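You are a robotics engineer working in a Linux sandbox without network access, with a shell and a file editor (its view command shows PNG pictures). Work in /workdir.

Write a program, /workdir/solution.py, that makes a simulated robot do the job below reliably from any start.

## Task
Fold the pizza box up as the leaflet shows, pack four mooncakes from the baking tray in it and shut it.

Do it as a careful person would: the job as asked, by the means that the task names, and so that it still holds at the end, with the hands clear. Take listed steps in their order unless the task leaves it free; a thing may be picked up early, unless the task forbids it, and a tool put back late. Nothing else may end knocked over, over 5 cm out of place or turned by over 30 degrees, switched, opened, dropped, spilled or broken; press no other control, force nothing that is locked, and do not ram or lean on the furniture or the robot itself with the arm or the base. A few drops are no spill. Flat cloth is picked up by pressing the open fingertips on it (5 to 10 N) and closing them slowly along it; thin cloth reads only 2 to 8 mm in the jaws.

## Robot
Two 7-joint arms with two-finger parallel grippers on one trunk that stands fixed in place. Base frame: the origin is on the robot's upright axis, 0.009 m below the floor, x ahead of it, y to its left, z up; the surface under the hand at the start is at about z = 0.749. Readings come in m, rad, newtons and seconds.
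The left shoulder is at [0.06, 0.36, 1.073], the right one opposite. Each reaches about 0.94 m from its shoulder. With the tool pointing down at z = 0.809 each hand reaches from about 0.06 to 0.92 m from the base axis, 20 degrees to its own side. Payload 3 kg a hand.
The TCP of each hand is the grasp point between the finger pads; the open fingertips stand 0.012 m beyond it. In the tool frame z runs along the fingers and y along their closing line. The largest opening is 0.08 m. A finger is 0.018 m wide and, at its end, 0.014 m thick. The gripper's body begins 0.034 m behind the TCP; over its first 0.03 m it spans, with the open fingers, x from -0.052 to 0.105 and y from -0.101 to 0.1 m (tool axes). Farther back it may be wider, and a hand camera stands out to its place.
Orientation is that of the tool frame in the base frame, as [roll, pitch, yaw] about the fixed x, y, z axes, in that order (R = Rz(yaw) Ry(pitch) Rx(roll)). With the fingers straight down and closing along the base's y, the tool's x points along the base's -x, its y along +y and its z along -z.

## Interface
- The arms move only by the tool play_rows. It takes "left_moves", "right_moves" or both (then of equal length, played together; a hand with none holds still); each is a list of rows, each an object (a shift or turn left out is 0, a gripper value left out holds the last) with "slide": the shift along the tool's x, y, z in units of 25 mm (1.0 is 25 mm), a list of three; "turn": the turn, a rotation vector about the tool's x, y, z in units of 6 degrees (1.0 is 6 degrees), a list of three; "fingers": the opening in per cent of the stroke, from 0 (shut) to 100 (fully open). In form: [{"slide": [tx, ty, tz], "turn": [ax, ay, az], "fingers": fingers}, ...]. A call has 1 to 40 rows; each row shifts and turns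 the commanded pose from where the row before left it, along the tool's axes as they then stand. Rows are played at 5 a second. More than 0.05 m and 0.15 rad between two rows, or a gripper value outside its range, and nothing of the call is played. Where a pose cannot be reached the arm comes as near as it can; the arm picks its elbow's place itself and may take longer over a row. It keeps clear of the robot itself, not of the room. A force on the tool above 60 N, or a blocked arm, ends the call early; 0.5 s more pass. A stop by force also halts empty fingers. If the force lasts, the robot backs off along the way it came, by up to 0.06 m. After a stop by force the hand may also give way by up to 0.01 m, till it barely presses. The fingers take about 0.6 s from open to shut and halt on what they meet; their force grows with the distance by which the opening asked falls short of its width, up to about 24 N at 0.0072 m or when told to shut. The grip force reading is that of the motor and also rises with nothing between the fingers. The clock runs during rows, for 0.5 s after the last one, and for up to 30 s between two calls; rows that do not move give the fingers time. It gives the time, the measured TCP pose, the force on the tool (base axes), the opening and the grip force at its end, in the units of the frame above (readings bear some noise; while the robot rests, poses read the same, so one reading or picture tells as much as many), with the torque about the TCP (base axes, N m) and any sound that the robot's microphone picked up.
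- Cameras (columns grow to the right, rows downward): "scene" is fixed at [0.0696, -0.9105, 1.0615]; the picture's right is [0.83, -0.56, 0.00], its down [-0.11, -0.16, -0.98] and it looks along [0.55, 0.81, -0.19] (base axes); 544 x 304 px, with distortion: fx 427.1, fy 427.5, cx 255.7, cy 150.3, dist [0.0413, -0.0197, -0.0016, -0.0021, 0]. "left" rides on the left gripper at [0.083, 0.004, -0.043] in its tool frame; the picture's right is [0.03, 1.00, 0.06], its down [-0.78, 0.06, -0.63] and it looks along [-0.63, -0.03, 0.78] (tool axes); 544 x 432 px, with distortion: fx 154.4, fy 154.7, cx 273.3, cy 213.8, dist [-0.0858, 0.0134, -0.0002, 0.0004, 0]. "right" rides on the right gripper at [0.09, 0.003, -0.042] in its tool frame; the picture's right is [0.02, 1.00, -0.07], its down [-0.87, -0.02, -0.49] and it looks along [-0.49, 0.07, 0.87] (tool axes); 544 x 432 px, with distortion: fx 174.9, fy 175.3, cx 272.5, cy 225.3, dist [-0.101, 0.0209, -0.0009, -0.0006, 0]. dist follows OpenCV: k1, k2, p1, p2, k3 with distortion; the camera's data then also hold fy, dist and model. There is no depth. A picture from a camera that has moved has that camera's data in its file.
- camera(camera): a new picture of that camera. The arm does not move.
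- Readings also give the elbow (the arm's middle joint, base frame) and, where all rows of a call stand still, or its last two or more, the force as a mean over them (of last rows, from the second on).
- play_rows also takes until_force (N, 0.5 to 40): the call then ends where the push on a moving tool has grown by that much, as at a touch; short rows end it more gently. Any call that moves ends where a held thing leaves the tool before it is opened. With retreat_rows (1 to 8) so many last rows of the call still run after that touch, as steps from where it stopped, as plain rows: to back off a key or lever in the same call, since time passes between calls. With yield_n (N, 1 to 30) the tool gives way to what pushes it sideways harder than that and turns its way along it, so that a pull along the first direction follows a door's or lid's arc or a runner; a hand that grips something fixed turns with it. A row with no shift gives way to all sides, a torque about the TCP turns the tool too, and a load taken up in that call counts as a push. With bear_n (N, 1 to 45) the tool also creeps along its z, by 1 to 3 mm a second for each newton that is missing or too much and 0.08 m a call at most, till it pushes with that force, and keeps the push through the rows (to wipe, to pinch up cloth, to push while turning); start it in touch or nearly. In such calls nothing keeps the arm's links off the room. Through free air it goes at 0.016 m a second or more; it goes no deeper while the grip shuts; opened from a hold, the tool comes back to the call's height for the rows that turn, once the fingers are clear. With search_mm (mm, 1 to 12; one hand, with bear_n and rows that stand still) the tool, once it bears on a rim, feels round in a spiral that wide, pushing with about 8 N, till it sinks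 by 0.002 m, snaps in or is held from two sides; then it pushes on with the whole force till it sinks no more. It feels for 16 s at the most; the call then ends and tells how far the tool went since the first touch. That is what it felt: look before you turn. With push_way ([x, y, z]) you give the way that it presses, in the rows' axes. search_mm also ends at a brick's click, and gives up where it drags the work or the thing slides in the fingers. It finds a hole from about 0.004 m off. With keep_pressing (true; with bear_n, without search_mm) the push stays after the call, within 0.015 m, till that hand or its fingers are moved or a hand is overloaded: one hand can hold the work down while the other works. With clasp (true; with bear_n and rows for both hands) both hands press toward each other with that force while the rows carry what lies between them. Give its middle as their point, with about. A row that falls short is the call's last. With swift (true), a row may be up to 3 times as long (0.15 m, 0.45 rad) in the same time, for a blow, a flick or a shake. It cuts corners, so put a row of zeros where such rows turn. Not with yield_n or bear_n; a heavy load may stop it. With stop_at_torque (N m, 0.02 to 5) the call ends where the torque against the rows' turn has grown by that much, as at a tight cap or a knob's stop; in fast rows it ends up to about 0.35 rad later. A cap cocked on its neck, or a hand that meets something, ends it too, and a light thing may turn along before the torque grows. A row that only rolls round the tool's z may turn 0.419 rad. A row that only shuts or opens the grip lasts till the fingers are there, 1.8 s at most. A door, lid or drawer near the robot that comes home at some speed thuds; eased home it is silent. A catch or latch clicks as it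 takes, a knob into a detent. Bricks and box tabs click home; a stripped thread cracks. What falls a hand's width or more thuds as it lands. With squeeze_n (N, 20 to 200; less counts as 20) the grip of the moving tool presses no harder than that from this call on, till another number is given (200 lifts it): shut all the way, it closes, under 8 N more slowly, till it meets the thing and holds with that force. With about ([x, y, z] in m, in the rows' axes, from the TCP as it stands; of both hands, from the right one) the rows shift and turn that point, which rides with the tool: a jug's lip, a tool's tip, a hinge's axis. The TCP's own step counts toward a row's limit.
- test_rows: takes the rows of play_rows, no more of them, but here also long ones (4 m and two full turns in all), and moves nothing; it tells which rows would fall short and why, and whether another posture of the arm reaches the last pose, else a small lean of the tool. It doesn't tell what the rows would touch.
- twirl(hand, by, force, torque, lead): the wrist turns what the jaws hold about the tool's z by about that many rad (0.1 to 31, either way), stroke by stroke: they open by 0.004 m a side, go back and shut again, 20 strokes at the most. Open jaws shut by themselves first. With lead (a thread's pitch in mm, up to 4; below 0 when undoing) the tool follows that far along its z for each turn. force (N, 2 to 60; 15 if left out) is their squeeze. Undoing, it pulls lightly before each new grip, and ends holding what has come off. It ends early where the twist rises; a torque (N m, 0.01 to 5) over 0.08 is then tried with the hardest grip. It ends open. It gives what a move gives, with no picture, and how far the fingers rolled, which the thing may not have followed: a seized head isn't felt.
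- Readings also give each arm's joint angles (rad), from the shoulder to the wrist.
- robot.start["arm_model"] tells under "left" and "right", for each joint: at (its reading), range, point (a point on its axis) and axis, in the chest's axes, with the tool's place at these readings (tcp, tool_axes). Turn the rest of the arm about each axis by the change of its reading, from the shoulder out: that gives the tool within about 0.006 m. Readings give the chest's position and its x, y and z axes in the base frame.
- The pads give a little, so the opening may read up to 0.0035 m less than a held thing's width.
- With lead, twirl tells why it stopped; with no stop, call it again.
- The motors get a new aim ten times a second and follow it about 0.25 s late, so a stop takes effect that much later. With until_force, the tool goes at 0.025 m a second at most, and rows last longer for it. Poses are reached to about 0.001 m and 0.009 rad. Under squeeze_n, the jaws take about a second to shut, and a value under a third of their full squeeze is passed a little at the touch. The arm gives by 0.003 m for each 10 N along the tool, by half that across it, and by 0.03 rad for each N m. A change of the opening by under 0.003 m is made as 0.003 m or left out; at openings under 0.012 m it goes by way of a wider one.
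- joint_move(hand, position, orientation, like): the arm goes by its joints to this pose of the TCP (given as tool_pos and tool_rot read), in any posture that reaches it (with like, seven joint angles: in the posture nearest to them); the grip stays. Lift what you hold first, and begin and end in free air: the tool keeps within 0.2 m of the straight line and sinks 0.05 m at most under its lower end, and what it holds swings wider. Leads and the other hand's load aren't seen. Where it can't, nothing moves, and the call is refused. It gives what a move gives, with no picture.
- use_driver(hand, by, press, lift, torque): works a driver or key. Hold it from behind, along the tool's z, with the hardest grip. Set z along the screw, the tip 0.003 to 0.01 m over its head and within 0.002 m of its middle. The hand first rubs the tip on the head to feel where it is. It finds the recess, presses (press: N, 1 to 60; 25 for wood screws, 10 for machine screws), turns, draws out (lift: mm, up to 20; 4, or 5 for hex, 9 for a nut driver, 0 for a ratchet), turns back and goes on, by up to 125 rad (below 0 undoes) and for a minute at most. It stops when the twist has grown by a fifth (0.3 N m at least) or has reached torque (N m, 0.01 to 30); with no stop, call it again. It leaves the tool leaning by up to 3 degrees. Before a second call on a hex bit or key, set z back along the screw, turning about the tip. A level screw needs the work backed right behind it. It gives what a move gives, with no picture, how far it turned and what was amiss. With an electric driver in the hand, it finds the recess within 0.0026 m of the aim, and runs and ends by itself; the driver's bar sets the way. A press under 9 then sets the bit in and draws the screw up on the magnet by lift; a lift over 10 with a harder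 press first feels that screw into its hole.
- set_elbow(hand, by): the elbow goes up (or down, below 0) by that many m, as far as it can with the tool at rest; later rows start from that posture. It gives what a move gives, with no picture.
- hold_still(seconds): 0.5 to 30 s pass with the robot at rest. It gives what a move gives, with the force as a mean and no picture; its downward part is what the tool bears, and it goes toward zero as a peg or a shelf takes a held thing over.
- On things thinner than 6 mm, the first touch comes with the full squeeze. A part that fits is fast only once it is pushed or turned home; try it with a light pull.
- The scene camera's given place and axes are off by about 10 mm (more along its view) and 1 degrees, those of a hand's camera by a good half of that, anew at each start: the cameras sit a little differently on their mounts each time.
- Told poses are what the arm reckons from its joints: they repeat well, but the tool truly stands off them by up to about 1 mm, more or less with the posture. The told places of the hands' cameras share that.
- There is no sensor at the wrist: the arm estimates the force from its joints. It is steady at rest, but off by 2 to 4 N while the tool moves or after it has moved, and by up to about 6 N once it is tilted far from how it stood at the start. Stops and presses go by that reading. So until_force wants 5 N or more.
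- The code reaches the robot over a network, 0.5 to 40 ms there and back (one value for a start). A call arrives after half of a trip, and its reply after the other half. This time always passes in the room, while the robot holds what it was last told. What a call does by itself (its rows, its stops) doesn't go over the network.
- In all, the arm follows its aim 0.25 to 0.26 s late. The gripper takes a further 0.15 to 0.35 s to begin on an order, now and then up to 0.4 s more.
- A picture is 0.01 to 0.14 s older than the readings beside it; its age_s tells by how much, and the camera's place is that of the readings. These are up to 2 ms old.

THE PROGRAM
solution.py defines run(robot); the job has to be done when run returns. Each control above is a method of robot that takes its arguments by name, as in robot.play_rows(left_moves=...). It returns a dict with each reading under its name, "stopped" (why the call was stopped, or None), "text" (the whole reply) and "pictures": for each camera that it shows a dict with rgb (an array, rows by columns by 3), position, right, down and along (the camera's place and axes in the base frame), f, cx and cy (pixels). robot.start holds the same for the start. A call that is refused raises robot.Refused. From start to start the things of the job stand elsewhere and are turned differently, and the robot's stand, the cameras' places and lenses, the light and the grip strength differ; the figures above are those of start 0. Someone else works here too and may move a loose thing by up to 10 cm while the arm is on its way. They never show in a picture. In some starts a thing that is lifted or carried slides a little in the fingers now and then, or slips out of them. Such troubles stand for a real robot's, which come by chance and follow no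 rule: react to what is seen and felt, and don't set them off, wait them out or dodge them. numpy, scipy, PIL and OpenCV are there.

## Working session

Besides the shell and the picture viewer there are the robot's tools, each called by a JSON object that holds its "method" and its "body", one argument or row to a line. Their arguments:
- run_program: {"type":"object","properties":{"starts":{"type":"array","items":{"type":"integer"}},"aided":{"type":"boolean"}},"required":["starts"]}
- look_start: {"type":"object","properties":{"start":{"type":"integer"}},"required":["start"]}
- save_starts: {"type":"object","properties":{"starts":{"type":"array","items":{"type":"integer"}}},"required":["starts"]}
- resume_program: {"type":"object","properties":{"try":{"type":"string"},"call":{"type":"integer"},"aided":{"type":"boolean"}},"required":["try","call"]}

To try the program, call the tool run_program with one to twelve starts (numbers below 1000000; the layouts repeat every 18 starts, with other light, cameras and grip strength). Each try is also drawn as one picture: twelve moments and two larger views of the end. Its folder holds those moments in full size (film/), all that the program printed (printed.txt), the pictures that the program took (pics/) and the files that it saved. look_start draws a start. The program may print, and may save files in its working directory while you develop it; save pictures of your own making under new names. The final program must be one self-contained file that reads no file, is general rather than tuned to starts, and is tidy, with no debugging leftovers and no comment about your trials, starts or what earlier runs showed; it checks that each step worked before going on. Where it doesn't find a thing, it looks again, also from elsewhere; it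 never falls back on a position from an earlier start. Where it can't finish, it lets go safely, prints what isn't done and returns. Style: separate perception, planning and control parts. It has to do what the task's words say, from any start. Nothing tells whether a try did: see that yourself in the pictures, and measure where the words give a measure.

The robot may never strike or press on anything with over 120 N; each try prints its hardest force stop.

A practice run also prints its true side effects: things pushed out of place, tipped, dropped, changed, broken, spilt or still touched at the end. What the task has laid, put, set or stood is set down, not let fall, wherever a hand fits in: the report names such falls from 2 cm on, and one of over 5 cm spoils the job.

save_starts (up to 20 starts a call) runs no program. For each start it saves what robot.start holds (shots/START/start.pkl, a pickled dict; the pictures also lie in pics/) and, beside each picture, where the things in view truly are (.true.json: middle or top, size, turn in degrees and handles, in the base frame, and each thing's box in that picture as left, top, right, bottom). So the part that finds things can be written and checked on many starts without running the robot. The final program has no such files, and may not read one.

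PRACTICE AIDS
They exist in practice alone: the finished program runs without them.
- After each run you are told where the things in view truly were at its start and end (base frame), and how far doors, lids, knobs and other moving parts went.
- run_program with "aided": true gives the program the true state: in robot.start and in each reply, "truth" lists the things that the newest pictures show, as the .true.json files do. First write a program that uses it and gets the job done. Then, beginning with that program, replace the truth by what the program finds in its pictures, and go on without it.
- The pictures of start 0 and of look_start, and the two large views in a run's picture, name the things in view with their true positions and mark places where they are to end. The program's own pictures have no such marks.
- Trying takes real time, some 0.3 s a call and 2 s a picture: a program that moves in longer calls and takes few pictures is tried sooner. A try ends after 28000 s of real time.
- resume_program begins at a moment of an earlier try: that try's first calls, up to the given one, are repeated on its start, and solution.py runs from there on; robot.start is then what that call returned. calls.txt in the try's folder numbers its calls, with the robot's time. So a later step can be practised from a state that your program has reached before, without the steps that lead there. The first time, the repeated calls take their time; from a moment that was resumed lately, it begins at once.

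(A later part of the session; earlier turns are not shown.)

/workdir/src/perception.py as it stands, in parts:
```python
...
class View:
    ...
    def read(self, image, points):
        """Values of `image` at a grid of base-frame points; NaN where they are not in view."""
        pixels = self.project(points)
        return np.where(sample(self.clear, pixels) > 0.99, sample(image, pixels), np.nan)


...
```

{"method": "run_program", "body": {
  "starts": [311,312,313,314,315,316,317]
}}

```text
start 311: the program ran to its end; ended at 748 s after 433 calls; force stops 0; side effects: none; picture: runs/115_start311/film.png
truly, at the start (base frame, m): pizza box middle [0.557, 0.0, 0.749], turned -179.0 degrees; mooncake middle [0.578, 0.317, 0.763], turned -34.0 degrees; pizza box inside top [0.557, -0.001, 0.75], turned -179.0 degrees; mooncake middle [0.552, 0.43, 0.763], turned 82.0 degrees; mooncake middle [0.515, 0.331, 0.763], turned -74.0 degrees; mooncake middle [0.651, 0.358, 0.763], turned 170.0 degrees; pizza box right side middle [0.451, -0.002, 0.749], turned to 0.0 degrees (shut 90.0, open 0.0); pizza box right back ear middle [0.453, -0.112, 0.749], turned to 0.0 degrees (shut 90.0, open 0.0); pizza box back wall middle [0.559, -0.11, 0.749], turned to -0.0 degrees (shut 90.0, open 0.0); baking tray middle [0.579, 0.363, 0.753], turned -120.0 degrees; pizza box right front ear middle [0.449, 0.111, 0.749], turned to -0.0 degrees (shut 90.0, open 0.0); pizza box right lid wing middle [0.465, -0.221, 0.749], turned to 0.0 degrees (shut 90.0, open 0.0); pizza box front wall middle [0.554, 0.111, 0.749], turned to -0.0 degrees (shut 90.0, open 0.0); pizza box lid middle [0.561, -0.216, 0.749], turned to 0.0 degrees (shut 90.0, open 0.0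); pizza box left side middle [0.662, 0.003, 0.749], turned to 0.0 degrees (shut 90.0, open 0.0); pizza box left back ear middle [0.664, -0.108, 0.749], turned to 0.0 degrees (shut 90.0, open 0.0)
truly, at the end (base frame, m): pizza box wall top middle [0.573, -0.061, 0.797], turned to 89.1 degrees (shut 90.0, open 0.0); pizza box lid middle [0.587, -0.151, 0.794], turned to 94.5 degrees (shut 90.0, open 0.0); pizza box right lid wing middle [0.512, -0.16, 0.775], turned to 93.9 degrees (shut 90.0, open 0.0); pizza box right side middle [0.506, -0.156, 0.773], turned to 90.7 degrees (shut 90.0, open 0.0); pizza box lid flap middle [0.574, -0.069, 0.771], turned to 85.2 degrees (shut 90.0, open 0.0); pizza box front wall middle [0.572, -0.058, 0.773], turned to 89.4 degrees (shut 90.0, open 0.0); pizza box back wall middle [0.599, -0.23, 0.773], turned to 87.5 degrees (shut 90.0, open 0.0); pizza box left side middle [0.667, -0.131, 0.773], turned to 89.5 degrees (shut 90.0, open 0.0)
truly, parts that move: pizza box right side turns from 90 (shut) to 0 (open) degrees: 0 at the start, 0 to 138.6 on the way, 90.7 at the end; pizza box right back ear turns from 90 (shut) to 0 (open) degrees: 0 at the start, -5.9 to 158 on the way, 89.5 at the end; pizza box back wall turns from 90 (shut) to 0 (open) degrees: -0 at the start, -0.5 to 90.5 on the way, 87.5 at the end; pizza box right front ear turns from 90 (shut) to 0 (open) degrees: -0 at the start, -5.8 to 141.9 on the way, 89.6 at the end; pizza box right lid wing turns from 90 (shut) to 0 (open) degrees: 0 at the start, 0 to 158.5 on the way, 93.9 at the end; pizza box front wall turns from 90 (shut) to 0 (open) degrees: -0 at the start, -0 to 90.6 on the way, 89.4 at the end; pizza box lid turns from 90 (shut) to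 0 (open) degrees: 0 at the start, -5.1 to 94.5 on the way, 94.5 at the end; pizza box left side turns from 90 (shut) to 0 (open) degrees: 0 at the start, 0 to 95.9 on the way, 89.5 at the end

start 312: the program ran to its end; ended at 745 s after 432 calls; force stops 0; side effects: none; picture: runs/115_start312/film.png
truly, at the start (base frame, m): pizza box middle [0.532, -0.189, 0.743], turned 133.0 degrees; mooncake middle [0.554, 0.086, 0.757], turned 39.0 degrees; pizza box inside top [0.531, -0.19, 0.744], turned 133.0 degrees; mooncake middle [0.627, 0.059, 0.757], turned -17.0 degrees; mooncake middle [0.556, 0.165, 0.757], turned 32.0 degrees; mooncake middle [0.645, 0.127, 0.757], turned -28.0 degrees; pizza box left side middle [0.604, -0.267, 0.743], turned to -0.0 degrees (shut 90.0, open 0.0); pizza box left front ear middle [0.687, -0.19, 0.743], turned to -0.0 degrees (shut 90.0, open 0.0); pizza box front wall middle [0.614, -0.114, 0.743], turned to -0.0 degrees (shut 90.0, open 0.0); pizza box left back ear middle [0.523, -0.341, 0.743], turned to 0.0 degrees (shut 90.0, open 0.0); pizza box wall top middle [0.634, -0.095, 0.743], turned to -0.0 degrees (shut 90.0, open 0.0); pizza box back wall middle [0.451, -0.264, 0.743], turned to -0.0 degrees (shut 90.0, open 0.0); pizza box inner wall middle [0.654, -0.077, 0.743], turned to 0.0 degrees (shut 90.0, open 0.0); box leaflet middle [0.835, -0.12, 0.874], turned -89.0 degrees; pizza box right side middle [0.461, -0.111, 0.743], turned to 0.0 degrees (shut 90.0, open 0.0); pizza box right front ear middle [0.543, -0.035, 0.743], turned to -0.0 degrees (shut 90.0, open 0.0)
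truly, at the end (base frame, m): pizza box wall top middle [0.481, -0.149, 0.791], turned to 89.3 degrees (shut 90.0, open 0.0); pizza box lid middle [0.485, -0.239, 0.789], turned to 93.7 degrees (shut 90.0, open 0.0); pizza box right lid wing middle [0.41, -0.24, 0.77], turned to 95.3 degrees (shut 90.0, open 0.0); pizza box lid flap middle [0.481, -0.157, 0.768], turned to 86.0 degrees (shut 90.0, open 0.0); pizza box right side middle [0.404, -0.236, 0.767], turned to 90.7 degrees (shut 90.0, open 0.0); pizza box inner wall middle [0.481, -0.152, 0.767], turned to 89.8 degrees (shut 90.0, open 0.0); pizza box front wall middle [0.481, -0.145, 0.767], turned to 89.4 degrees (shut 90.0, open 0.0); pizza box back wall middle [0.489, -0.319, 0.767], turned to 87.5 degrees (shut 90.0, open 0.0); pizza box left side middle [0.567, -0.228, 0.767], turned to 89.4 degrees (shut 90.0, open 0.0); baking tray middle [0.603, 0.11, 0.747], turned 2.0 degrees; box leaflet middle [0.835, -0.12, 0.874], turned -89.0 degrees
truly, parts that move: pizza box left side turns from 90 (shut) to 0 (open) degrees: -0 at the start, -0.1 to 96.5 on the way, 89.4 at the end; pizza box left front ear turns from 90 (shut) to 0 (open) degrees: -0 at the start, -0 to 139.9 on the way, 89.6 at the end; pizza box front wall turns from 90 (shut) to 0 (open) degrees: -0 at the start, -0 to 91 on the way, 89.4 at the end; pizza box left back ear turns from 90 (shut) to 0 (open) degrees: 0 at the start, 0 to 157.5 on the way, 89.5 at the end; pizza box wall top turns from 90 (shut) to 0 (open) degrees: -0 at the start, -0 to 96.2 on the way, 89.3 at the end; pizza box back wall turns from 90 (shut) to 0 (open) degrees: -0 at the start, -0.5 to 90.5 on the way, 87.5 at the end; pizza box inner wall turns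 from 90 (shut) to 0 (open) degrees: 0 at the start, 0 to 106.8 on the way, 89.8 at the end; pizza box right side turns from 90 (shut) to 0 (open) degrees: 0 at the start, 0 to 139.2 on the way, 90.7 at the end

start 313: the program ran to its end; ended at 744 s after 436 calls; force stops 0; side effects: none; picture: runs/115_start313/film.png
truly, at the start (base frame, m): pizza box middle [0.535, -0.112, 0.741], turned 175.0 degrees; mooncake middle [0.505, 0.259, 0.755], turned 148.0 degrees; pizza box inside top [0.535, -0.114, 0.743], turned 175.0 degrees; mooncake middle [0.634, 0.268, 0.755], turned -99.0 degrees; mooncake middle [0.578, 0.213, 0.755], turned -109.0 degrees; mooncake middle [0.564, 0.339, 0.755], turned -140.0 degrees; baking tray middle [0.584, 0.269, 0.746], turned 56.0 degrees; pizza box left side middle [0.64, -0.121, 0.741], turned to 0.0 degrees (shut 90.0, open 0.0); pizza box front wall middle [0.544, -0.002, 0.741], turned to -0.0 degrees (shut 90.0, open 0.0); pizza box left front ear middle [0.649, -0.009, 0.741], turned to -0.0 degrees (shut 90.0, open 0.0); pizza box back wall middle [0.526, -0.223, 0.741], turned to -0.0 degrees (shut 90.0, open 0.0); pizza box left back ear middle [0.631, -0.23, 0.741], turned to 0.0 degrees (shut 90.0, open 0.0); pizza box wall top middle [0.546, 0.025, 0.741], turned to -0.0 degrees (shut 90.0, open 0.0); pizza box right side middle [0.43, -0.104, 0.741], turned to 0.0 degrees (shut 90.0, open 0.0); pizza box inner wall middle [0.548, 0.052, 0.741], turned to 0.0 degrees (shut 90.0, open 0.0); pizza box right front ear middle [0.439, 0.008, 0.741], turned to -0.0 degrees (shut 90.0, open 0.0)
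truly, at the end (base frame, m): pizza box wall top middle [0.581, -0.067, 0.79], turned to 88.3 degrees (shut 90.0, open 0.0); pizza box lid middle [0.586, -0.157, 0.787], turned to 93.9 degrees (shut 90.0, open 0.0); pizza box right lid wing middle [0.511, -0.159, 0.769], turned to 94.2 degrees (shut 90.0, open 0.0); pizza box right side middle [0.505, -0.155, 0.766], turned to 90.9 degrees (shut 90.0, open 0.0); pizza box lid flap middle [0.581, -0.075, 0.766], turned to 85.8 degrees (shut 90.0, open 0.0); pizza box inner wall middle [0.581, -0.071, 0.766], turned to 90.9 degrees (shut 90.0, open 0.0); pizza box front wall middle [0.581, -0.063, 0.766], turned to 89.4 degrees (shut 90.0, open 0.0); pizza box back wall middle [0.591, -0.238, 0.766], turned to 87.5 degrees (shut 90.0, open 0.0); pizza box left side middle [0.668, -0.145, 0.766], turned to 89.4 degrees (shut 90.0, open 0.0); box leaflet middle [0.867, -0.041, 0.873], turned -82.0 degrees; baking tray middle [0.584, 0.269, 0.746], turned 56.0 degrees
truly, parts that move: pizza box left side turns from 90 (shut) to 0 (open) degrees: 0 at the start, 0 to 95.9 on the way, 89.4 at the end; pizza box front wall turns from 90 (shut) to 0 (open) degrees: -0 at the start, -0 to 90.8 on the way, 89.4 at the end; pizza box left front ear turns from 90 (shut) to 0 (open) degrees: -0 at the start, -0 to 137.2 on the way, 89.6 at the end; pizza box back wall turns from 90 (shut) to 0 (open) degrees: -0 at the start, -0.3 to 90.5 on the way, 87.5 at the end; pizza box left back ear turns from 90 (shut) to 0 (open) degrees: 0 at the start, 0 to 156.2 on the way, 89.5 at the end; pizza box wall top turns from 90 (shut) to 0 (open) degrees: -0 at the start, -0 to 96.3 on the way, 88.3 at the end; pizza box right side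 turns from 90 (shut) to 0 (open) degrees: 0 at the start, 0 to 137.7 on the way, 90.9 at the end; pizza box inner wall turns from 90 (shut) to 0 (open) degrees: 0 at the start, 0 to 108.1 on the way, 90.9 at the end

start 314: the program ran to its end; ended at 762 s after 447 calls; force stops 0; side effects: none; picture: runs/115_start314/film.png
truly, at the start (base frame, m): pizza box middle [0.532, -0.24, 0.75], turned 171.0 degrees; mooncake middle [0.742, 0.08, 0.763], turned 27.0 degrees; pizza box inside top [0.531, -0.242, 0.751], turned 171.0 degrees; mooncake middle [0.683, 0.029, 0.763], turned -139.0 degrees; mooncake middle [0.598, 0.118, 0.763], turned 76.0 degrees; mooncake middle [0.651, 0.168, 0.763], turned -49.0 degrees; pizza box back wall middle [0.515, -0.349, 0.75], turned to -0.0 degrees (shut 90.0, open 0.0); pizza box left back ear middle [0.619, -0.365, 0.75], turned to 0.0 degrees (shut 90.0, open 0.0); pizza box left side middle [0.636, -0.256, 0.75], turned to 0.0 degrees (shut 90.0, open 0.0); pizza box lid middle [0.499, -0.454, 0.75], turned to 0.0 degrees (shut 90.0, open 0.0); pizza box left lid wing middle [0.593, -0.471, 0.75], turned to 0.0 degrees (shut 90.0, open 0.0); pizza box right back ear middle [0.411, -0.333, 0.75], turned to 0.0 degrees (shut 90.0, open 0.0); pizza box right side middle [0.427, -0.224, 0.75], turned to 0.0 degrees (shut 90.0, open 0.0); box leaflet middle [0.802, -0.284, 0.881], turned -110.0 degrees; pizza box right lid wing middle [0.404, -0.442, 0.75], turned to 0.0 degrees (shut 90.0, open 0.0); pizza box front wall middle [0.548, -0.13, 0.75], turned to -0.0 degrees (shut 90.0, open 0.0)
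truly, at the end (base frame, m): pizza box wall top middle [0.455, -0.169, 0.798], turned to 84.1 degrees (shut 90.0, open 0.0); pizza box lid middle [0.476, -0.257, 0.796], turned to 94.1 degrees (shut 90.0, open 0.0); pizza box right lid wing middle [0.402, -0.272, 0.777], turned to 95.0 degrees (shut 90.0, open 0.0); pizza box right side middle [0.395, -0.269, 0.774], turned to 90.7 degrees (shut 90.0, open 0.0); pizza box inner wall middle [0.456, -0.173, 0.775], turned to 95.0 degrees (shut 90.0, open 0.0); pizza box lid flap middle [0.457, -0.177, 0.774], turned to 85.6 degrees (shut 90.0, open 0.0); pizza box front wall middle [0.454, -0.166, 0.774], turned to 89.4 degrees (shut 90.0, open 0.0); pizza box back wall middle [0.494, -0.336, 0.774], turned to 87.5 degrees (shut 90.0, open 0.0); pizza box left side middle [0.553, -0.232, 0.774], turned to 89.4 degrees (shut 90.0, open 0.0); box leaflet middle [0.802, -0.284, 0.881], turned -110.0 degrees; baking tray middle [0.671, 0.105, 0.755], turned -138.0 degrees
truly, parts that move: pizza box back wall turns from 90 (shut) to 0 (open) degrees: -0 at the start, -0.6 to 90.5 on the way, 87.5 at the end; pizza box left back ear turns from 90 (shut) to 0 (open) degrees: 0 at the start, 0 to 156.7 on the way, 89.7 at the end; pizza box left side turns from 90 (shut) to 0 (open) degrees: 0 at the start, 0 to 98 on the way, 89.4 at the end; pizza box lid turns from 90 (shut) to 0 (open) degrees: 0 at the start, -4 to 94.1 on the way, 94.1 at the end; pizza box left lid wing turns from 90 (shut) to 0 (open) degrees: 0 at the start, 0 to 160.2 on the way, 94.7 at the end; pizza box right back ear turns from 90 (shut) to 0 (open) degrees: 0 at the start, -5.7 to 159.5 on the way, 89.5 at the end; pizza box right side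 turns from 90 (shut) to 0 (open) degrees: 0 at the start, 0 to 138.4 on the way, 90.7 at the end; pizza box right lid wing turns from 90 (shut) to 0 (open) degrees: 0 at the start, 0 to 160.4 on the way, 95 at the end

start 315: the program ran to its end; ended at 808 s after 478 calls; force stops 0; side effects: none; picture: runs/115_start315/film.png
truly, at the start (base frame, m): pizza box middle [0.528, -0.246, 0.737], turned -156.0 degrees; mooncake middle [0.431, 0.164, 0.75], turned 68.0 degrees; pizza box inside top [0.529, -0.248, 0.739], turned -156.0 degrees; mooncake middle [0.48, 0.209, 0.75], turned 2.0 degrees; mooncake middle [0.558, 0.143, 0.75], turned 84.0 degrees; mooncake middle [0.482, 0.13, 0.75], turned -38.0 degrees; baking tray middle [0.493, 0.169, 0.742], turned -137.0 degrees; pizza box left side middle [0.625, -0.204, 0.737], turned to 0.0 degrees (shut 90.0, open 0.0); pizza box left back ear middle [0.669, -0.305, 0.737], turned to 0.0 degrees (shut 90.0, open 0.0); pizza box back wall middle [0.572, -0.348, 0.737], turned to -0.0 degrees (shut 90.0, open 0.0); box leaflet middle [0.82, -0.121, 0.868], turned -82.0 degrees; pizza box left front ear middle [0.58, -0.101, 0.737], turned to -0.0 degrees (shut 90.0, open 0.0); pizza box front wall middle [0.484, -0.144, 0.737], turned to -0.0 degrees (shut 90.0, open 0.0); pizza box right side middle [0.431, -0.288, 0.737], turned to 0.0 degrees (shut 90.0, open 0.0); pizza box wall top middle [0.473, -0.119, 0.737], turned to -0.0 degrees (shut 90.0, open 0.0); pizza box inner wall middle [0.462, -0.095, 0.737], turned to 0.0 degrees (shut 90.0, open 0.0)
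truly, at the end (base frame, m): pizza box wall top middle [0.495, -0.136, 0.786], turned to 86.6 degrees (shut 90.0, open 0.0); pizza box lid middle [0.513, -0.223, 0.784], turned to 90.8 degrees (shut 90.0, open 0.0); pizza box right lid wing middle [0.439, -0.235, 0.766], turned to 96.0 degrees (shut 90.0, open 0.0); pizza box lid flap middle [0.496, -0.144, 0.763], turned to 89.4 degrees (shut 90.0, open 0.0); pizza box inner wall middle [0.496, -0.14, 0.762], turned to 92.6 degrees (shut 90.0, open 0.0); pizza box right side middle [0.432, -0.235, 0.761], turned to 90.5 degrees (shut 90.0, open 0.0); pizza box front wall middle [0.494, -0.133, 0.761], turned to 89.4 degrees (shut 90.0, open 0.0); pizza box back wall middle [0.529, -0.303, 0.761], turned to 90.0 degrees (shut 90.0, open 0.0); pizza box left side middle [0.592, -0.202, 0.761], turned to 89.2 degrees (shut 90.0, open 0.0); baking tray middle [0.493, 0.169, 0.742], turned -137.0 degrees; box leaflet middle [0.82, -0.121, 0.868], turned -82.0 degrees
truly, parts that move: pizza box left side turns from 90 (shut) to 0 (open) degrees: 0 at the start, 0 to 97.6 on the way, 89.2 at the end; pizza box left back ear turns from 90 (shut) to 0 (open) degrees: 0 at the start, 0 to 156.8 on the way, 89.6 at the end; pizza box back wall turns from 90 (shut) to 0 (open) degrees: -0 at the start, -0.5 to 90.5 on the way, 90 at the end; pizza box left front ear turns from 90 (shut) to 0 (open) degrees: -0 at the start, -0 to 139.4 on the way, 89.6 at the end; pizza box front wall turns from 90 (shut) to 0 (open) degrees: -0 at the start, -0 to 90.7 on the way, 89.4 at the end; pizza box right side turns from 90 (shut) to 0 (open) degrees: 0 at the start, 0 to 140.7 on the way, 90.5 at the end; pizza box wall top turns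 from 90 (shut) to 0 (open) degrees: -0 at the start, -0 to 91.4 on the way, 86.6 at the end; pizza box inner wall turns from 90 (shut) to 0 (open) degrees: 0 at the start, 0 to 109.8 on the way, 92.6 at the end

start 316: the program ran to its end; ended at 759 s after 442 calls; force stops 0; side effects: none; picture: runs/115_start316/film.png
truly, at the start (base frame, m): pizza box middle [0.597, -0.179, 0.741], turned 175.0 degrees; mooncake middle [0.666, 0.221, 0.755], turned 49.0 degrees; pizza box inside top [0.597, -0.18, 0.742], turned 175.0 degrees; mooncake middle [0.743, 0.188, 0.755], turned 116.0 degrees; mooncake middle [0.757, 0.089, 0.755], turned 94.0 degrees; mooncake middle [0.641, 0.136, 0.755], turned -82.0 degrees; pizza box back wall middle [0.588, -0.289, 0.741], turned to -0.0 degrees (shut 90.0, open 0.0); pizza box right back ear middle [0.483, -0.28, 0.741], turned to 0.0 degrees (shut 90.0, open 0.0); pizza box lid middle [0.58, -0.394, 0.741], turned to 0.0 degrees (shut 90.0, open 0.0); pizza box left back ear middle [0.694, -0.297, 0.741], turned to 0.0 degrees (shut 90.0, open 0.0); pizza box right lid wing middle [0.484, -0.39, 0.741], turned to 0.0 degrees (shut 90.0, open 0.0); pizza box left lid wing middle [0.675, -0.405, 0.741], turned to 0.0 degrees (shut 90.0, open 0.0); pizza box right side middle [0.492, -0.17, 0.741], turned to 0.0 degrees (shut 90.0, open 0.0); pizza box left side middle [0.703, -0.187, 0.741], turned to 0.0 degrees (shut 90.0, open 0.0); pizza box lid flap middle [0.572, -0.495, 0.741], turned to 0.0 degrees (shut 90.0, open 0.0); pizza box front wall middle [0.606, -0.068, 0.741], turned to -0.0 degrees (shut 90.0, open 0.0)
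truly, at the end (base frame, m): pizza box middle [0.492, -0.231, 0.741], turned -172.0 degrees; pizza box wall top middle [0.48, -0.148, 0.789], turned to 88.4 degrees (shut 90.0, open 0.0); pizza box lid middle [0.493, -0.238, 0.788], turned to 93.1 degrees (shut 90.0, open 0.0); pizza box right lid wing middle [0.417, -0.246, 0.769], turned to 94.5 degrees (shut 90.0, open 0.0); pizza box lid flap middle [0.481, -0.157, 0.768], turned to 86.5 degrees (shut 90.0, open 0.0); pizza box right side middle [0.411, -0.242, 0.765], turned to 91.1 degrees (shut 90.0, open 0.0); pizza box front wall middle [0.479, -0.145, 0.765], turned to 89.4 degrees (shut 90.0, open 0.0); pizza box back wall middle [0.504, -0.318, 0.765], turned to 87.4 degrees (shut 90.0, open 0.0); pizza box left lid wing middle [0.567, -0.225, 0.769], turned to 94.2 degrees (shut 90.0, open 0.0); pizza box left side middle [0.573, -0.22, 0.765], turned to 89.3 degrees (shut 90.0, open 0.0); box leaflet middle [0.903, -0.214, 0.872], turned -104.0 degrees
truly, parts that move: pizza box back wall turns from 90 (shut) to 0 (open) degrees: -0 at the start, -0.2 to 90.5 on the way, 87.4 at the end; pizza box right back ear turns from 90 (shut) to 0 (open) degrees: 0 at the start, -6.2 to 157.8 on the way, 89.5 at the end; pizza box lid turns from 90 (shut) to 0 (open) degrees: 0 at the start, -5.5 to 93.1 on the way, 93.1 at the end; pizza box left back ear turns from 90 (shut) to 0 (open) degrees: 0 at the start, 0 to 156.6 on the way, 89.4 at the end; pizza box right lid wing turns from 90 (shut) to 0 (open) degrees: 0 at the start, 0 to 159.1 on the way, 94.5 at the end; pizza box left lid wing turns from 90 (shut) to 0 (open) degrees: 0 at the start, 0 to 158.8 on the way, 94.2 at the end; pizza box right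 side turns from 90 (shut) to 0 (open) degrees: 0 at the start, 0 to 138.7 on the way, 91.1 at the end; pizza box left side turns from 90 (shut) to 0 (open) degrees: 0 at the start, 0 to 98.5 on the way, 89.3 at the end

start 317: the program ran to its end; ended at 787 s after 461 calls; force stops 0; side effects: none; picture: runs/115_start317/film.png
truly, at the start (base frame, m): pizza box middle [0.61, -0.244, 0.737], turned 172.0 degrees; mooncake middle [0.558, 0.172, 0.75], turned 142.0 degrees; pizza box inside top [0.61, -0.246, 0.738], turned 172.0 degrees; mooncake middle [0.592, 0.224, 0.75], turned -109.0 degrees; mooncake middle [0.679, 0.225, 0.75], turned -88.0 degrees; mooncake middle [0.65, 0.153, 0.75], turned -26.0 degrees; pizza box right side middle [0.506, -0.229, 0.737], turned to 0.0 degrees (shut 90.0, open 0.0); pizza box right back ear middle [0.49, -0.338, 0.737], turned to 0.0 degrees (shut 90.0, open 0.0); pizza box right front ear middle [0.522, -0.118, 0.737], turned to -0.0 degrees (shut 90.0, open 0.0); pizza box back wall middle [0.594, -0.354, 0.737], turned to -0.0 degrees (shut 90.0, open 0.0); pizza box front wall middle [0.626, -0.135, 0.737], turned to -0.0 degrees (shut 90.0, open 0.0); baking tray middle [0.623, 0.182, 0.741], turned 158.0 degrees; pizza box wall top middle [0.63, -0.108, 0.737], turned to -0.0 degrees (shut 90.0, open 0.0); pizza box right lid wing middle [0.484, -0.448, 0.737], turned to 0.0 degrees (shut 90.0, open 0.0); pizza box inner wall middle [0.634, -0.081, 0.737], turned to 0.0 degrees (shut 90.0, open 0.0); pizza box left side middle [0.715, -0.26, 0.737], turned to 0.0 degrees (shut 90.0, open 0.0)
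truly, at the end (base frame, m): pizza box middle [0.531, -0.196, 0.737], turned 175.0 degrees; pizza box inside top [0.531, -0.197, 0.738], turned 175.0 degrees; pizza box wall top middle [0.538, -0.112, 0.785], turned to 87.2 degrees (shut 90.0, open 0.0); pizza box lid middle [0.53, -0.2, 0.783], turned to 91.0 degrees (shut 90.0, open 0.0); pizza box right lid wing middle [0.456, -0.191, 0.765], turned to 95.4 degrees (shut 90.0, open 0.0); pizza box lid flap middle [0.538, -0.12, 0.762], turned to 89.2 degrees (shut 90.0, open 0.0); pizza box inner wall middle [0.538, -0.116, 0.761], turned to 91.9 degrees (shut 90.0, open 0.0); pizza box right side middle [0.45, -0.188, 0.761], turned to 89.9 degrees (shut 90.0, open 0.0); pizza box front wall middle [0.539, -0.109, 0.761], turned to 89.4 degrees (shut 90.0, open 0.0); pizza box back wall middle [0.523, -0.282, 0.761], turned to 90.0 degrees (shut 90.0, open 0.0); pizza box right back ear middle [0.469, -0.274, 0.761], turned to 89.6 degrees (shut 90.0, open 0.0); pizza box left side middle [0.612, -0.203, 0.761], turned to 89.2 degrees (shut 90.0, open 0.0); baking tray middle [0.623, 0.182, 0.741], turned 158.0 degrees
truly, parts that move: pizza box right side turns from 90 (shut) to 0 (open) degrees: 0 at the start, 0 to 139.5 on the way, 89.9 at the end; pizza box right back ear turns from 90 (shut) to 0 (open) degrees: 0 at the start, -7.1 to 155.8 on the way, 89.6 at the end; pizza box right front ear turns from 90 (shut) to 0 (open) degrees: -0 at the start, -6.8 to 139.6 on the way, 89.6 at the end; pizza box back wall turns from 90 (shut) to 0 (open) degrees: -0 at the start, -0.4 to 90.5 on the way, 90 at the end; pizza box front wall turns from 90 (shut) to 0 (open) degrees: -0 at the start, -0 to 90.7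 on the way, 89.4 at the end; pizza box wall top turns from 90 (shut) to 0 (open) degrees: -0 at the start, -0 to 91.1 on the way, 87.2 at the end; pizza box right lid wing turns from 90 (shut) to 0 (open) degrees: 0 at the start, 0 to 160.8 on the way, 95.4 at the end; pizza box inner wall turns from 90 (shut) to 0 (open) degrees: 0 at the start, 0 to 107 on the way, 91.9 at the end
```

```bash
cd /workdir && cat > tmp/ends.py <<'E'
import sys,cv2,glob,json,os,numpy as np
ims=[]
for d in sorted(glob.glob(f'runs/{sys.argv[1]}_*')):
    L=sorted(glob.glob(d+'/pics/*_left.png'))
    print(d[5:],len(L),repr(open(d+'/printed.txt').read()[:100]) if os.path.exists(d+'/printed.txt') else '',end='; ')
    for f in (L[-3],L[-1]):
        im=cv2.imread(f)[40:400,92:452]; im=np.clip(im*(200/np.percentile(im,97)),0,255).astype(np.uint8)
        im=cv2.resize(im,(220,220),interpolation=cv2.INTER_AREA); cv2.putText(im,d[-3:],(4,14),0,0.5,(0,0,255),1); ims.append(im)
while len(ims)%6: ims.append(ims[0]*0)
cv2.imwrite('tmp/a.png',np.vstack([np.hstack(ims[i:i+6]) for i in range(0,len(ims),6)]))
E
python3 tmp/ends.py 115
```

```text
115_start311 36 ''; 115_start312 36 ''; 115_start313 36 ''; 115_start314 36 ''; 115_start315 36 ''; 115_start316 37 ''; 115_start317 36 ''; 
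```

View /workdir/tmp/a.png

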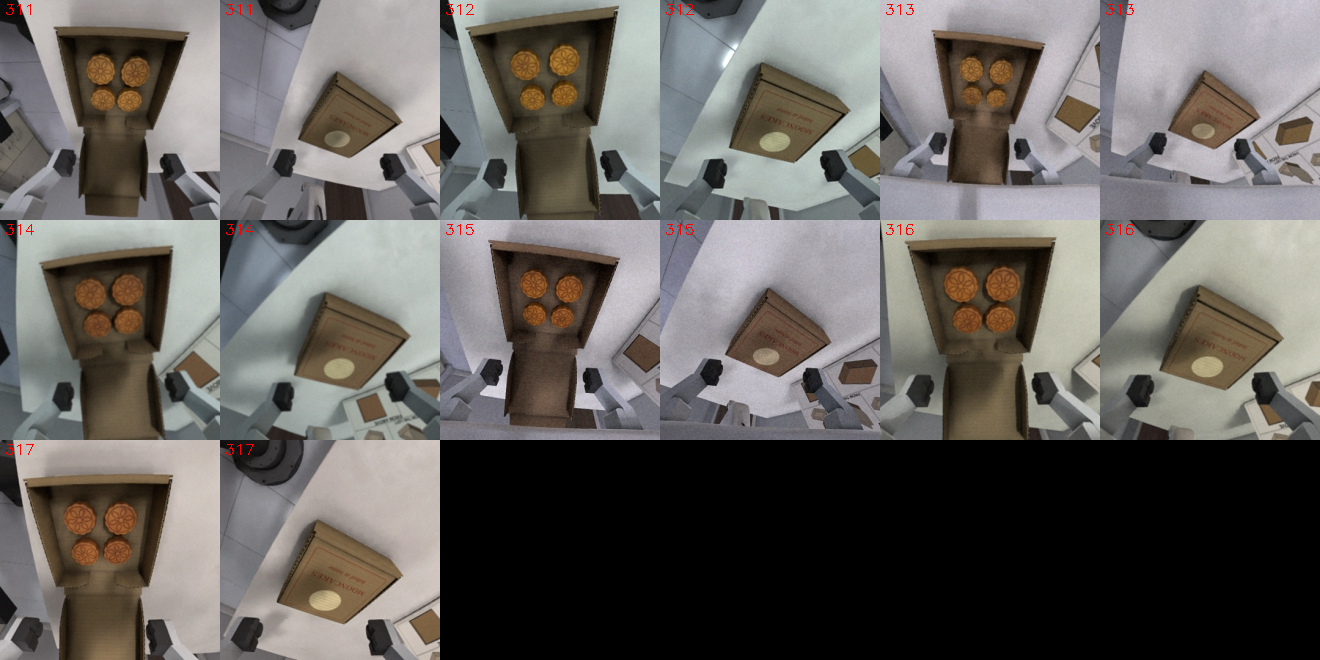

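{"method": "run_program", "body": {
  "starts": [318,319,320,321,322,323,324,325,326,327,328,329]
}}

```text
start 318: the program ran to its end; ended at 735 s after 423 calls; force stops 0; side effects: none; picture: runs/116_start318/film.png
truly, at the start (base frame, m): pizza box middle [0.548, -0.17, 0.736], turned -159.0 degrees; mooncake middle [0.648, 0.081, 0.749], turned -165.0 degrees; pizza box inside top [0.549, -0.172, 0.738], turned -159.0 degrees; mooncake middle [0.596, 0.189, 0.749], turned 63.0 degrees; mooncake middle [0.697, 0.206, 0.749], turned 19.0 degrees; mooncake middle [0.559, 0.13, 0.749], turned 106.0 degrees; pizza box right side middle [0.45, -0.209, 0.736], turned to 0.0 degrees (shut 90.0, open 0.0); pizza box right front ear middle [0.409, -0.104, 0.736], turned to -0.0 degrees (shut 90.0, open 0.0); baking tray middle [0.632, 0.159, 0.741], turned 164.0 degrees; pizza box right back ear middle [0.49, -0.311, 0.736], turned to 0.0 degrees (shut 90.0, open 0.0); pizza box front wall middle [0.508, -0.067, 0.736], turned to -0.0 degrees (shut 90.0, open 0.0); pizza box back wall middle [0.589, -0.273, 0.736], turned to -0.0 degrees (shut 90.0, open 0.0); pizza box wall top middle [0.498, -0.041, 0.736], turned to -0.0 degrees (shut 90.0, open 0.0); pizza box inner wall middle [0.488, -0.016, 0.736], turned to 0.0 degrees (shut 90.0, open 0.0); pizza box left side middle [0.647, -0.131, 0.736], turned to 0.0 degrees (shut 90.0, open 0.0); pizza box left front ear middle [0.606, -0.027, 0.736], turned to -0.0 degrees (shut 90.0, open 0.0)
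truly, at the end (base frame, m): pizza box wall top middle [0.513, -0.121, 0.784], turned to 89.8 degrees (shut 90.0, open 0.0); pizza box lid middle [0.522, -0.21, 0.782], turned to 92.5 degrees (shut 90.0, open 0.0); pizza box right lid wing middle [0.447, -0.215, 0.764], turned to 95.8 degrees (shut 90.0, open 0.0); pizza box lid flap middle [0.514, -0.128, 0.761], turned to 87.4 degrees (shut 90.0, open 0.0); pizza box right side middle [0.441, -0.212, 0.76], turned to 90.2 degrees (shut 90.0, open 0.0); pizza box front wall middle [0.513, -0.117, 0.76], turned to 89.4 degrees (shut 90.0, open 0.0); pizza box back wall middle [0.531, -0.29, 0.76], turned to 88.7 degrees (shut 90.0, open 0.0); pizza box left side middle [0.603, -0.195, 0.76], turned to 89.3 degrees (shut 90.0, open 0.0); baking tray middle [0.632, 0.159, 0.741], turned 164.0 degrees
truly, parts that move: pizza box right side turns from 90 (shut) to 0 (open) degrees: 0 at the start, 0 to 139.4 on the way, 90.2 at the end; pizza box right front ear turns from 90 (shut) to 0 (open) degrees: -0 at the start, -6.7 to 140 on the way, 89.6 at the end; pizza box right back ear turns from 90 (shut) to 0 (open) degrees: 0 at the start, -7 to 157.7 on the way, 89.5 at the end; pizza box front wall turns from 90 (shut) to 0 (open) degrees: -0 at the start, -0 to 90.6 on the way, 89.4 at the end; pizza box back wall turns from 90 (shut) to 0 (open) degrees: -0 at the start, -0.5 to 90.5 on the way, 88.7 at the end; pizza box wall top turns from 90 (shut) to 0 (open) degrees: -0 at the start, -0 to 97.4 on the way, 89.8 at the end; pizza box inner wall turns from 90 (shut) to 0 (open) degrees: 0 at the start, 0 to 106.7 on the way, 89.3 at the end; pizza box left side turns from 90 (shut) to 0 (open) degrees: 0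 at the start, 0 to 98.9 on the way, 89.3 at the end

start 319: the program ran to its end; ended at 766 s after 451 calls; force stops 0; side effects: none; picture: runs/116_start319/film.png
truly, at the start (base frame, m): pizza box middle [0.489, -0.173, 0.746], turned 174.0 degrees; mooncake middle [0.572, 0.177, 0.759], turned -54.0 degrees; pizza box inside top [0.488, -0.175, 0.747], turned 174.0 degrees; mooncake middle [0.525, 0.084, 0.759], turned -26.0 degrees; mooncake middle [0.614, 0.039, 0.759], turned -72.0 degrees; mooncake middle [0.623, 0.116, 0.759], turned -98.0 degrees; pizza box left side middle [0.594, -0.185, 0.746], turned to 0.0 degrees (shut 90.0, open 0.0); pizza box left back ear middle [0.581, -0.294, 0.746], turned to 0.0 degrees (shut 90.0, open 0.0); pizza box back wall middle [0.476, -0.283, 0.746], turned to -0.0 degrees (shut 90.0, open 0.0); pizza box left front ear middle [0.606, -0.073, 0.746], turned to -0.0 degrees (shut 90.0, open 0.0); baking tray middle [0.586, 0.112, 0.751], turned -20.0 degrees; pizza box left lid wing middle [0.559, -0.402, 0.746], turned to 0.0 degrees (shut 90.0, open 0.0); pizza box front wall middle [0.501, -0.063, 0.746], turned to -0.0 degrees (shut 90.0, open 0.0); box leaflet middle [0.848, -0.337, 0.877], turned -111.0 degrees; pizza box wall top middle [0.504, -0.036, 0.746], turned to -0.0 degrees (shut 90.0, open 0.0); pizza box lid middle [0.465, -0.388, 0.746], turned to 0.0 degrees (shut 90.0, open 0.0)
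truly, at the end (base frame, m): pizza box middle [0.485, -0.236, 0.746], turned -172.0 degrees; pizza box wall top middle [0.473, -0.154, 0.794], turned to 88.0 degrees (shut 90.0, open 0.0); pizza box lid middle [0.486, -0.243, 0.792], turned to 93.8 degrees (shut 90.0, open 0.0); pizza box right lid wing middle [0.411, -0.251, 0.774], turned to 95.5 degrees (shut 90.0, open 0.0); pizza box lid flap middle [0.474, -0.162, 0.771], turned to 85.9 degrees (shut 90.0, open 0.0); pizza box right side middle [0.405, -0.248, 0.77], turned to 90.5 degrees (shut 90.0, open 0.0); pizza box front wall middle [0.473, -0.15, 0.77], turned to 89.4 degrees (shut 90.0, open 0.0); pizza box back wall middle [0.498, -0.323, 0.77], turned to 87.5 degrees (shut 90.0, open 0.0); pizza box left lid wing middle [0.56, -0.23, 0.774], turned to 94.9 degrees (shut 90.0, open 0.0); pizza box left side middle [0.566, -0.225, 0.77], turned to 89.4 degrees (shut 90.0, open 0.0); box leaflet middle [0.848, -0.337, 0.877], turned -111.0 degrees; baking tray middle [0.586, 0.113, 0.751], turned -20.0 degrees
truly, parts that move: pizza box left side turns from 90 (shut) to 0 (open) degrees: 0 at the start, -0.1 to 97.5 on the way, 89.4 at the end; pizza box left back ear turns from 90 (shut) to 0 (open) degrees: 0 at the start, 0 to 157.7 on the way, 89.4 at the end; pizza box back wall turns from 90 (shut) to 0 (open) degrees: -0 at the start, -0.6 to 90.5 on the way, 87.5 at the end; pizza box left front ear turns from 90 (shut) to 0 (open) degrees: -0 at the start, -0 to 139.3 on the way, 89.6 at the end; pizza box left lid wing turns from 90 (shut) to 0 (open) degrees: 0 at the start, 0 to 160.3 on the way, 94.9 at the end; pizza box front wall turns from 90 (shut) to 0 (open) degrees: -0 at the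 start, -0 to 90.7 on the way, 89.4 at the end; pizza box wall top turns from 90 (shut) to 0 (open) degrees: -0 at the start, -0 to 93.3 on the way, 88 at the end; pizza box lid turns from 90 (shut) to 0 (open) degrees: 0 at the start, -3.3 to 93.8 on the way, 93.8 at the end

start 320: the program ran to its end; ended at 741 s after 437 calls; force stops 0; side effects: none; picture: runs/116_start320/film.png
truly, at the start (base frame, m): pizza box middle [0.641, -0.21, 0.741], turned 149.0 degrees; mooncake middle [0.538, 0.224, 0.755], turned -105.0 degrees; pizza box inside top [0.64, -0.212, 0.743], turned 149.0 degrees; mooncake middle [0.621, 0.114, 0.755], turned -56.0 degrees; mooncake middle [0.654, 0.172, 0.755], turned 60.0 degrees; mooncake middle [0.545, 0.114, 0.755], turned -53.0 degrees; baking tray middle [0.589, 0.157, 0.745], turned -106.0 degrees; pizza box right back ear middle [0.494, -0.25, 0.741], turned to 0.0 degrees (shut 90.0, open 0.0); pizza box back wall middle [0.584, -0.305, 0.741], turned to -0.0 degrees (shut 90.0, open 0.0); pizza box right side middle [0.55, -0.156, 0.741], turned to 0.0 degrees (shut 90.0, open 0.0); pizza box right lid wing middle [0.446, -0.349, 0.741], turned to 0.0 degrees (shut 90.0, open 0.0); pizza box lid middle [0.529, -0.396, 0.741], turned to 0.0 degrees (shut 90.0, open 0.0); pizza box left back ear middle [0.674, -0.359, 0.741], turned to 0.0 degrees (shut 90.0, open 0.0); pizza box left side middle [0.731, -0.265, 0.741], turned to 0.0 degrees (shut 90.0, open 0.0); pizza box right front ear middle [0.609, -0.06, 0.741], turned to -0.0 degrees (shut 90.0, open 0.0); pizza box front wall middle [0.698, -0.116, 0.741], turned to -0.0 degrees (shut 90.0, open 0.0)
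truly, at the end (base frame, m): pizza box middle [0.556, -0.186, 0.741], turned -169.0 degrees; pizza box wall top middle [0.54, -0.104, 0.789], turned to 88.4 degrees (shut 90.0, open 0.0); pizza box lid middle [0.558, -0.193, 0.788], turned to 93.6 degrees (shut 90.0, open 0.0); pizza box right lid wing middle [0.483, -0.205, 0.769], turned to 94.8 degrees (shut 90.0, open 0.0); pizza box lid flap middle [0.542, -0.112, 0.767], turned to 86.1 degrees (shut 90.0, open 0.0); pizza box right side middle [0.477, -0.202, 0.765], turned to 90.6 degrees (shut 90.0, open 0.0); pizza box front wall middle [0.539, -0.101, 0.765], turned to 89.4 degrees (shut 90.0, open 0.0); pizza box back wall middle [0.573, -0.272, 0.765], turned to 87.5 degrees (shut 90.0, open 0.0); pizza box right back ear middle [0.519, -0.278, 0.765], turned to 89.5 degrees (shut 90.0, open 0.0); pizza box left side middle [0.636, -0.17, 0.765], turned to 89.4 degrees (shut 90.0, open 0.0); baking tray middle [0.589, 0.157, 0.745], turned -106.0 degrees
truly, parts that move: pizza box right back ear turns from 90 (shut) to 0 (open) degrees: 0 at the start, -6 to 158.1 on the way, 89.5 at the end; pizza box back wall turns from 90 (shut) to 0 (open) degrees: -0 at the start, -0.1 to 90.5 on the way, 87.5 at the end; pizza box right side turns from 90 (shut) to 0 (open) degrees: 0 at the start, 0 to 138.7 on the way, 90.6 at the end; pizza box right lid wing turns from 90 (shut) to 0 (open) degrees: 0 at the start, 0 to 159.8 on the way, 94.8 at the end; pizza box lid turns from 90 (shut) to 0 (open) degrees: 0 at the start, -3 to 93.6 on the way, 93.6 at the end; pizza box left back ear turns from 90 (shut) to 0 (open) degrees: 0 at the start, 0 to 157.1 on the way, 89.4 at the end; pizza box left side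 turns from 90 (shut) to 0 (open) degrees: 0 at the start, 0 to 97.2 on the way, 89.4 at the end; pizza box right front ear turns from 90 (shut) to 0 (open) degrees: -0 at the start, -5.8 to 140.2 on the way, 89.6 at the end

start 321: the program ran to its end; ended at 765 s after 445 calls; force stops 0; side effects: none; picture: runs/116_start321/film.png
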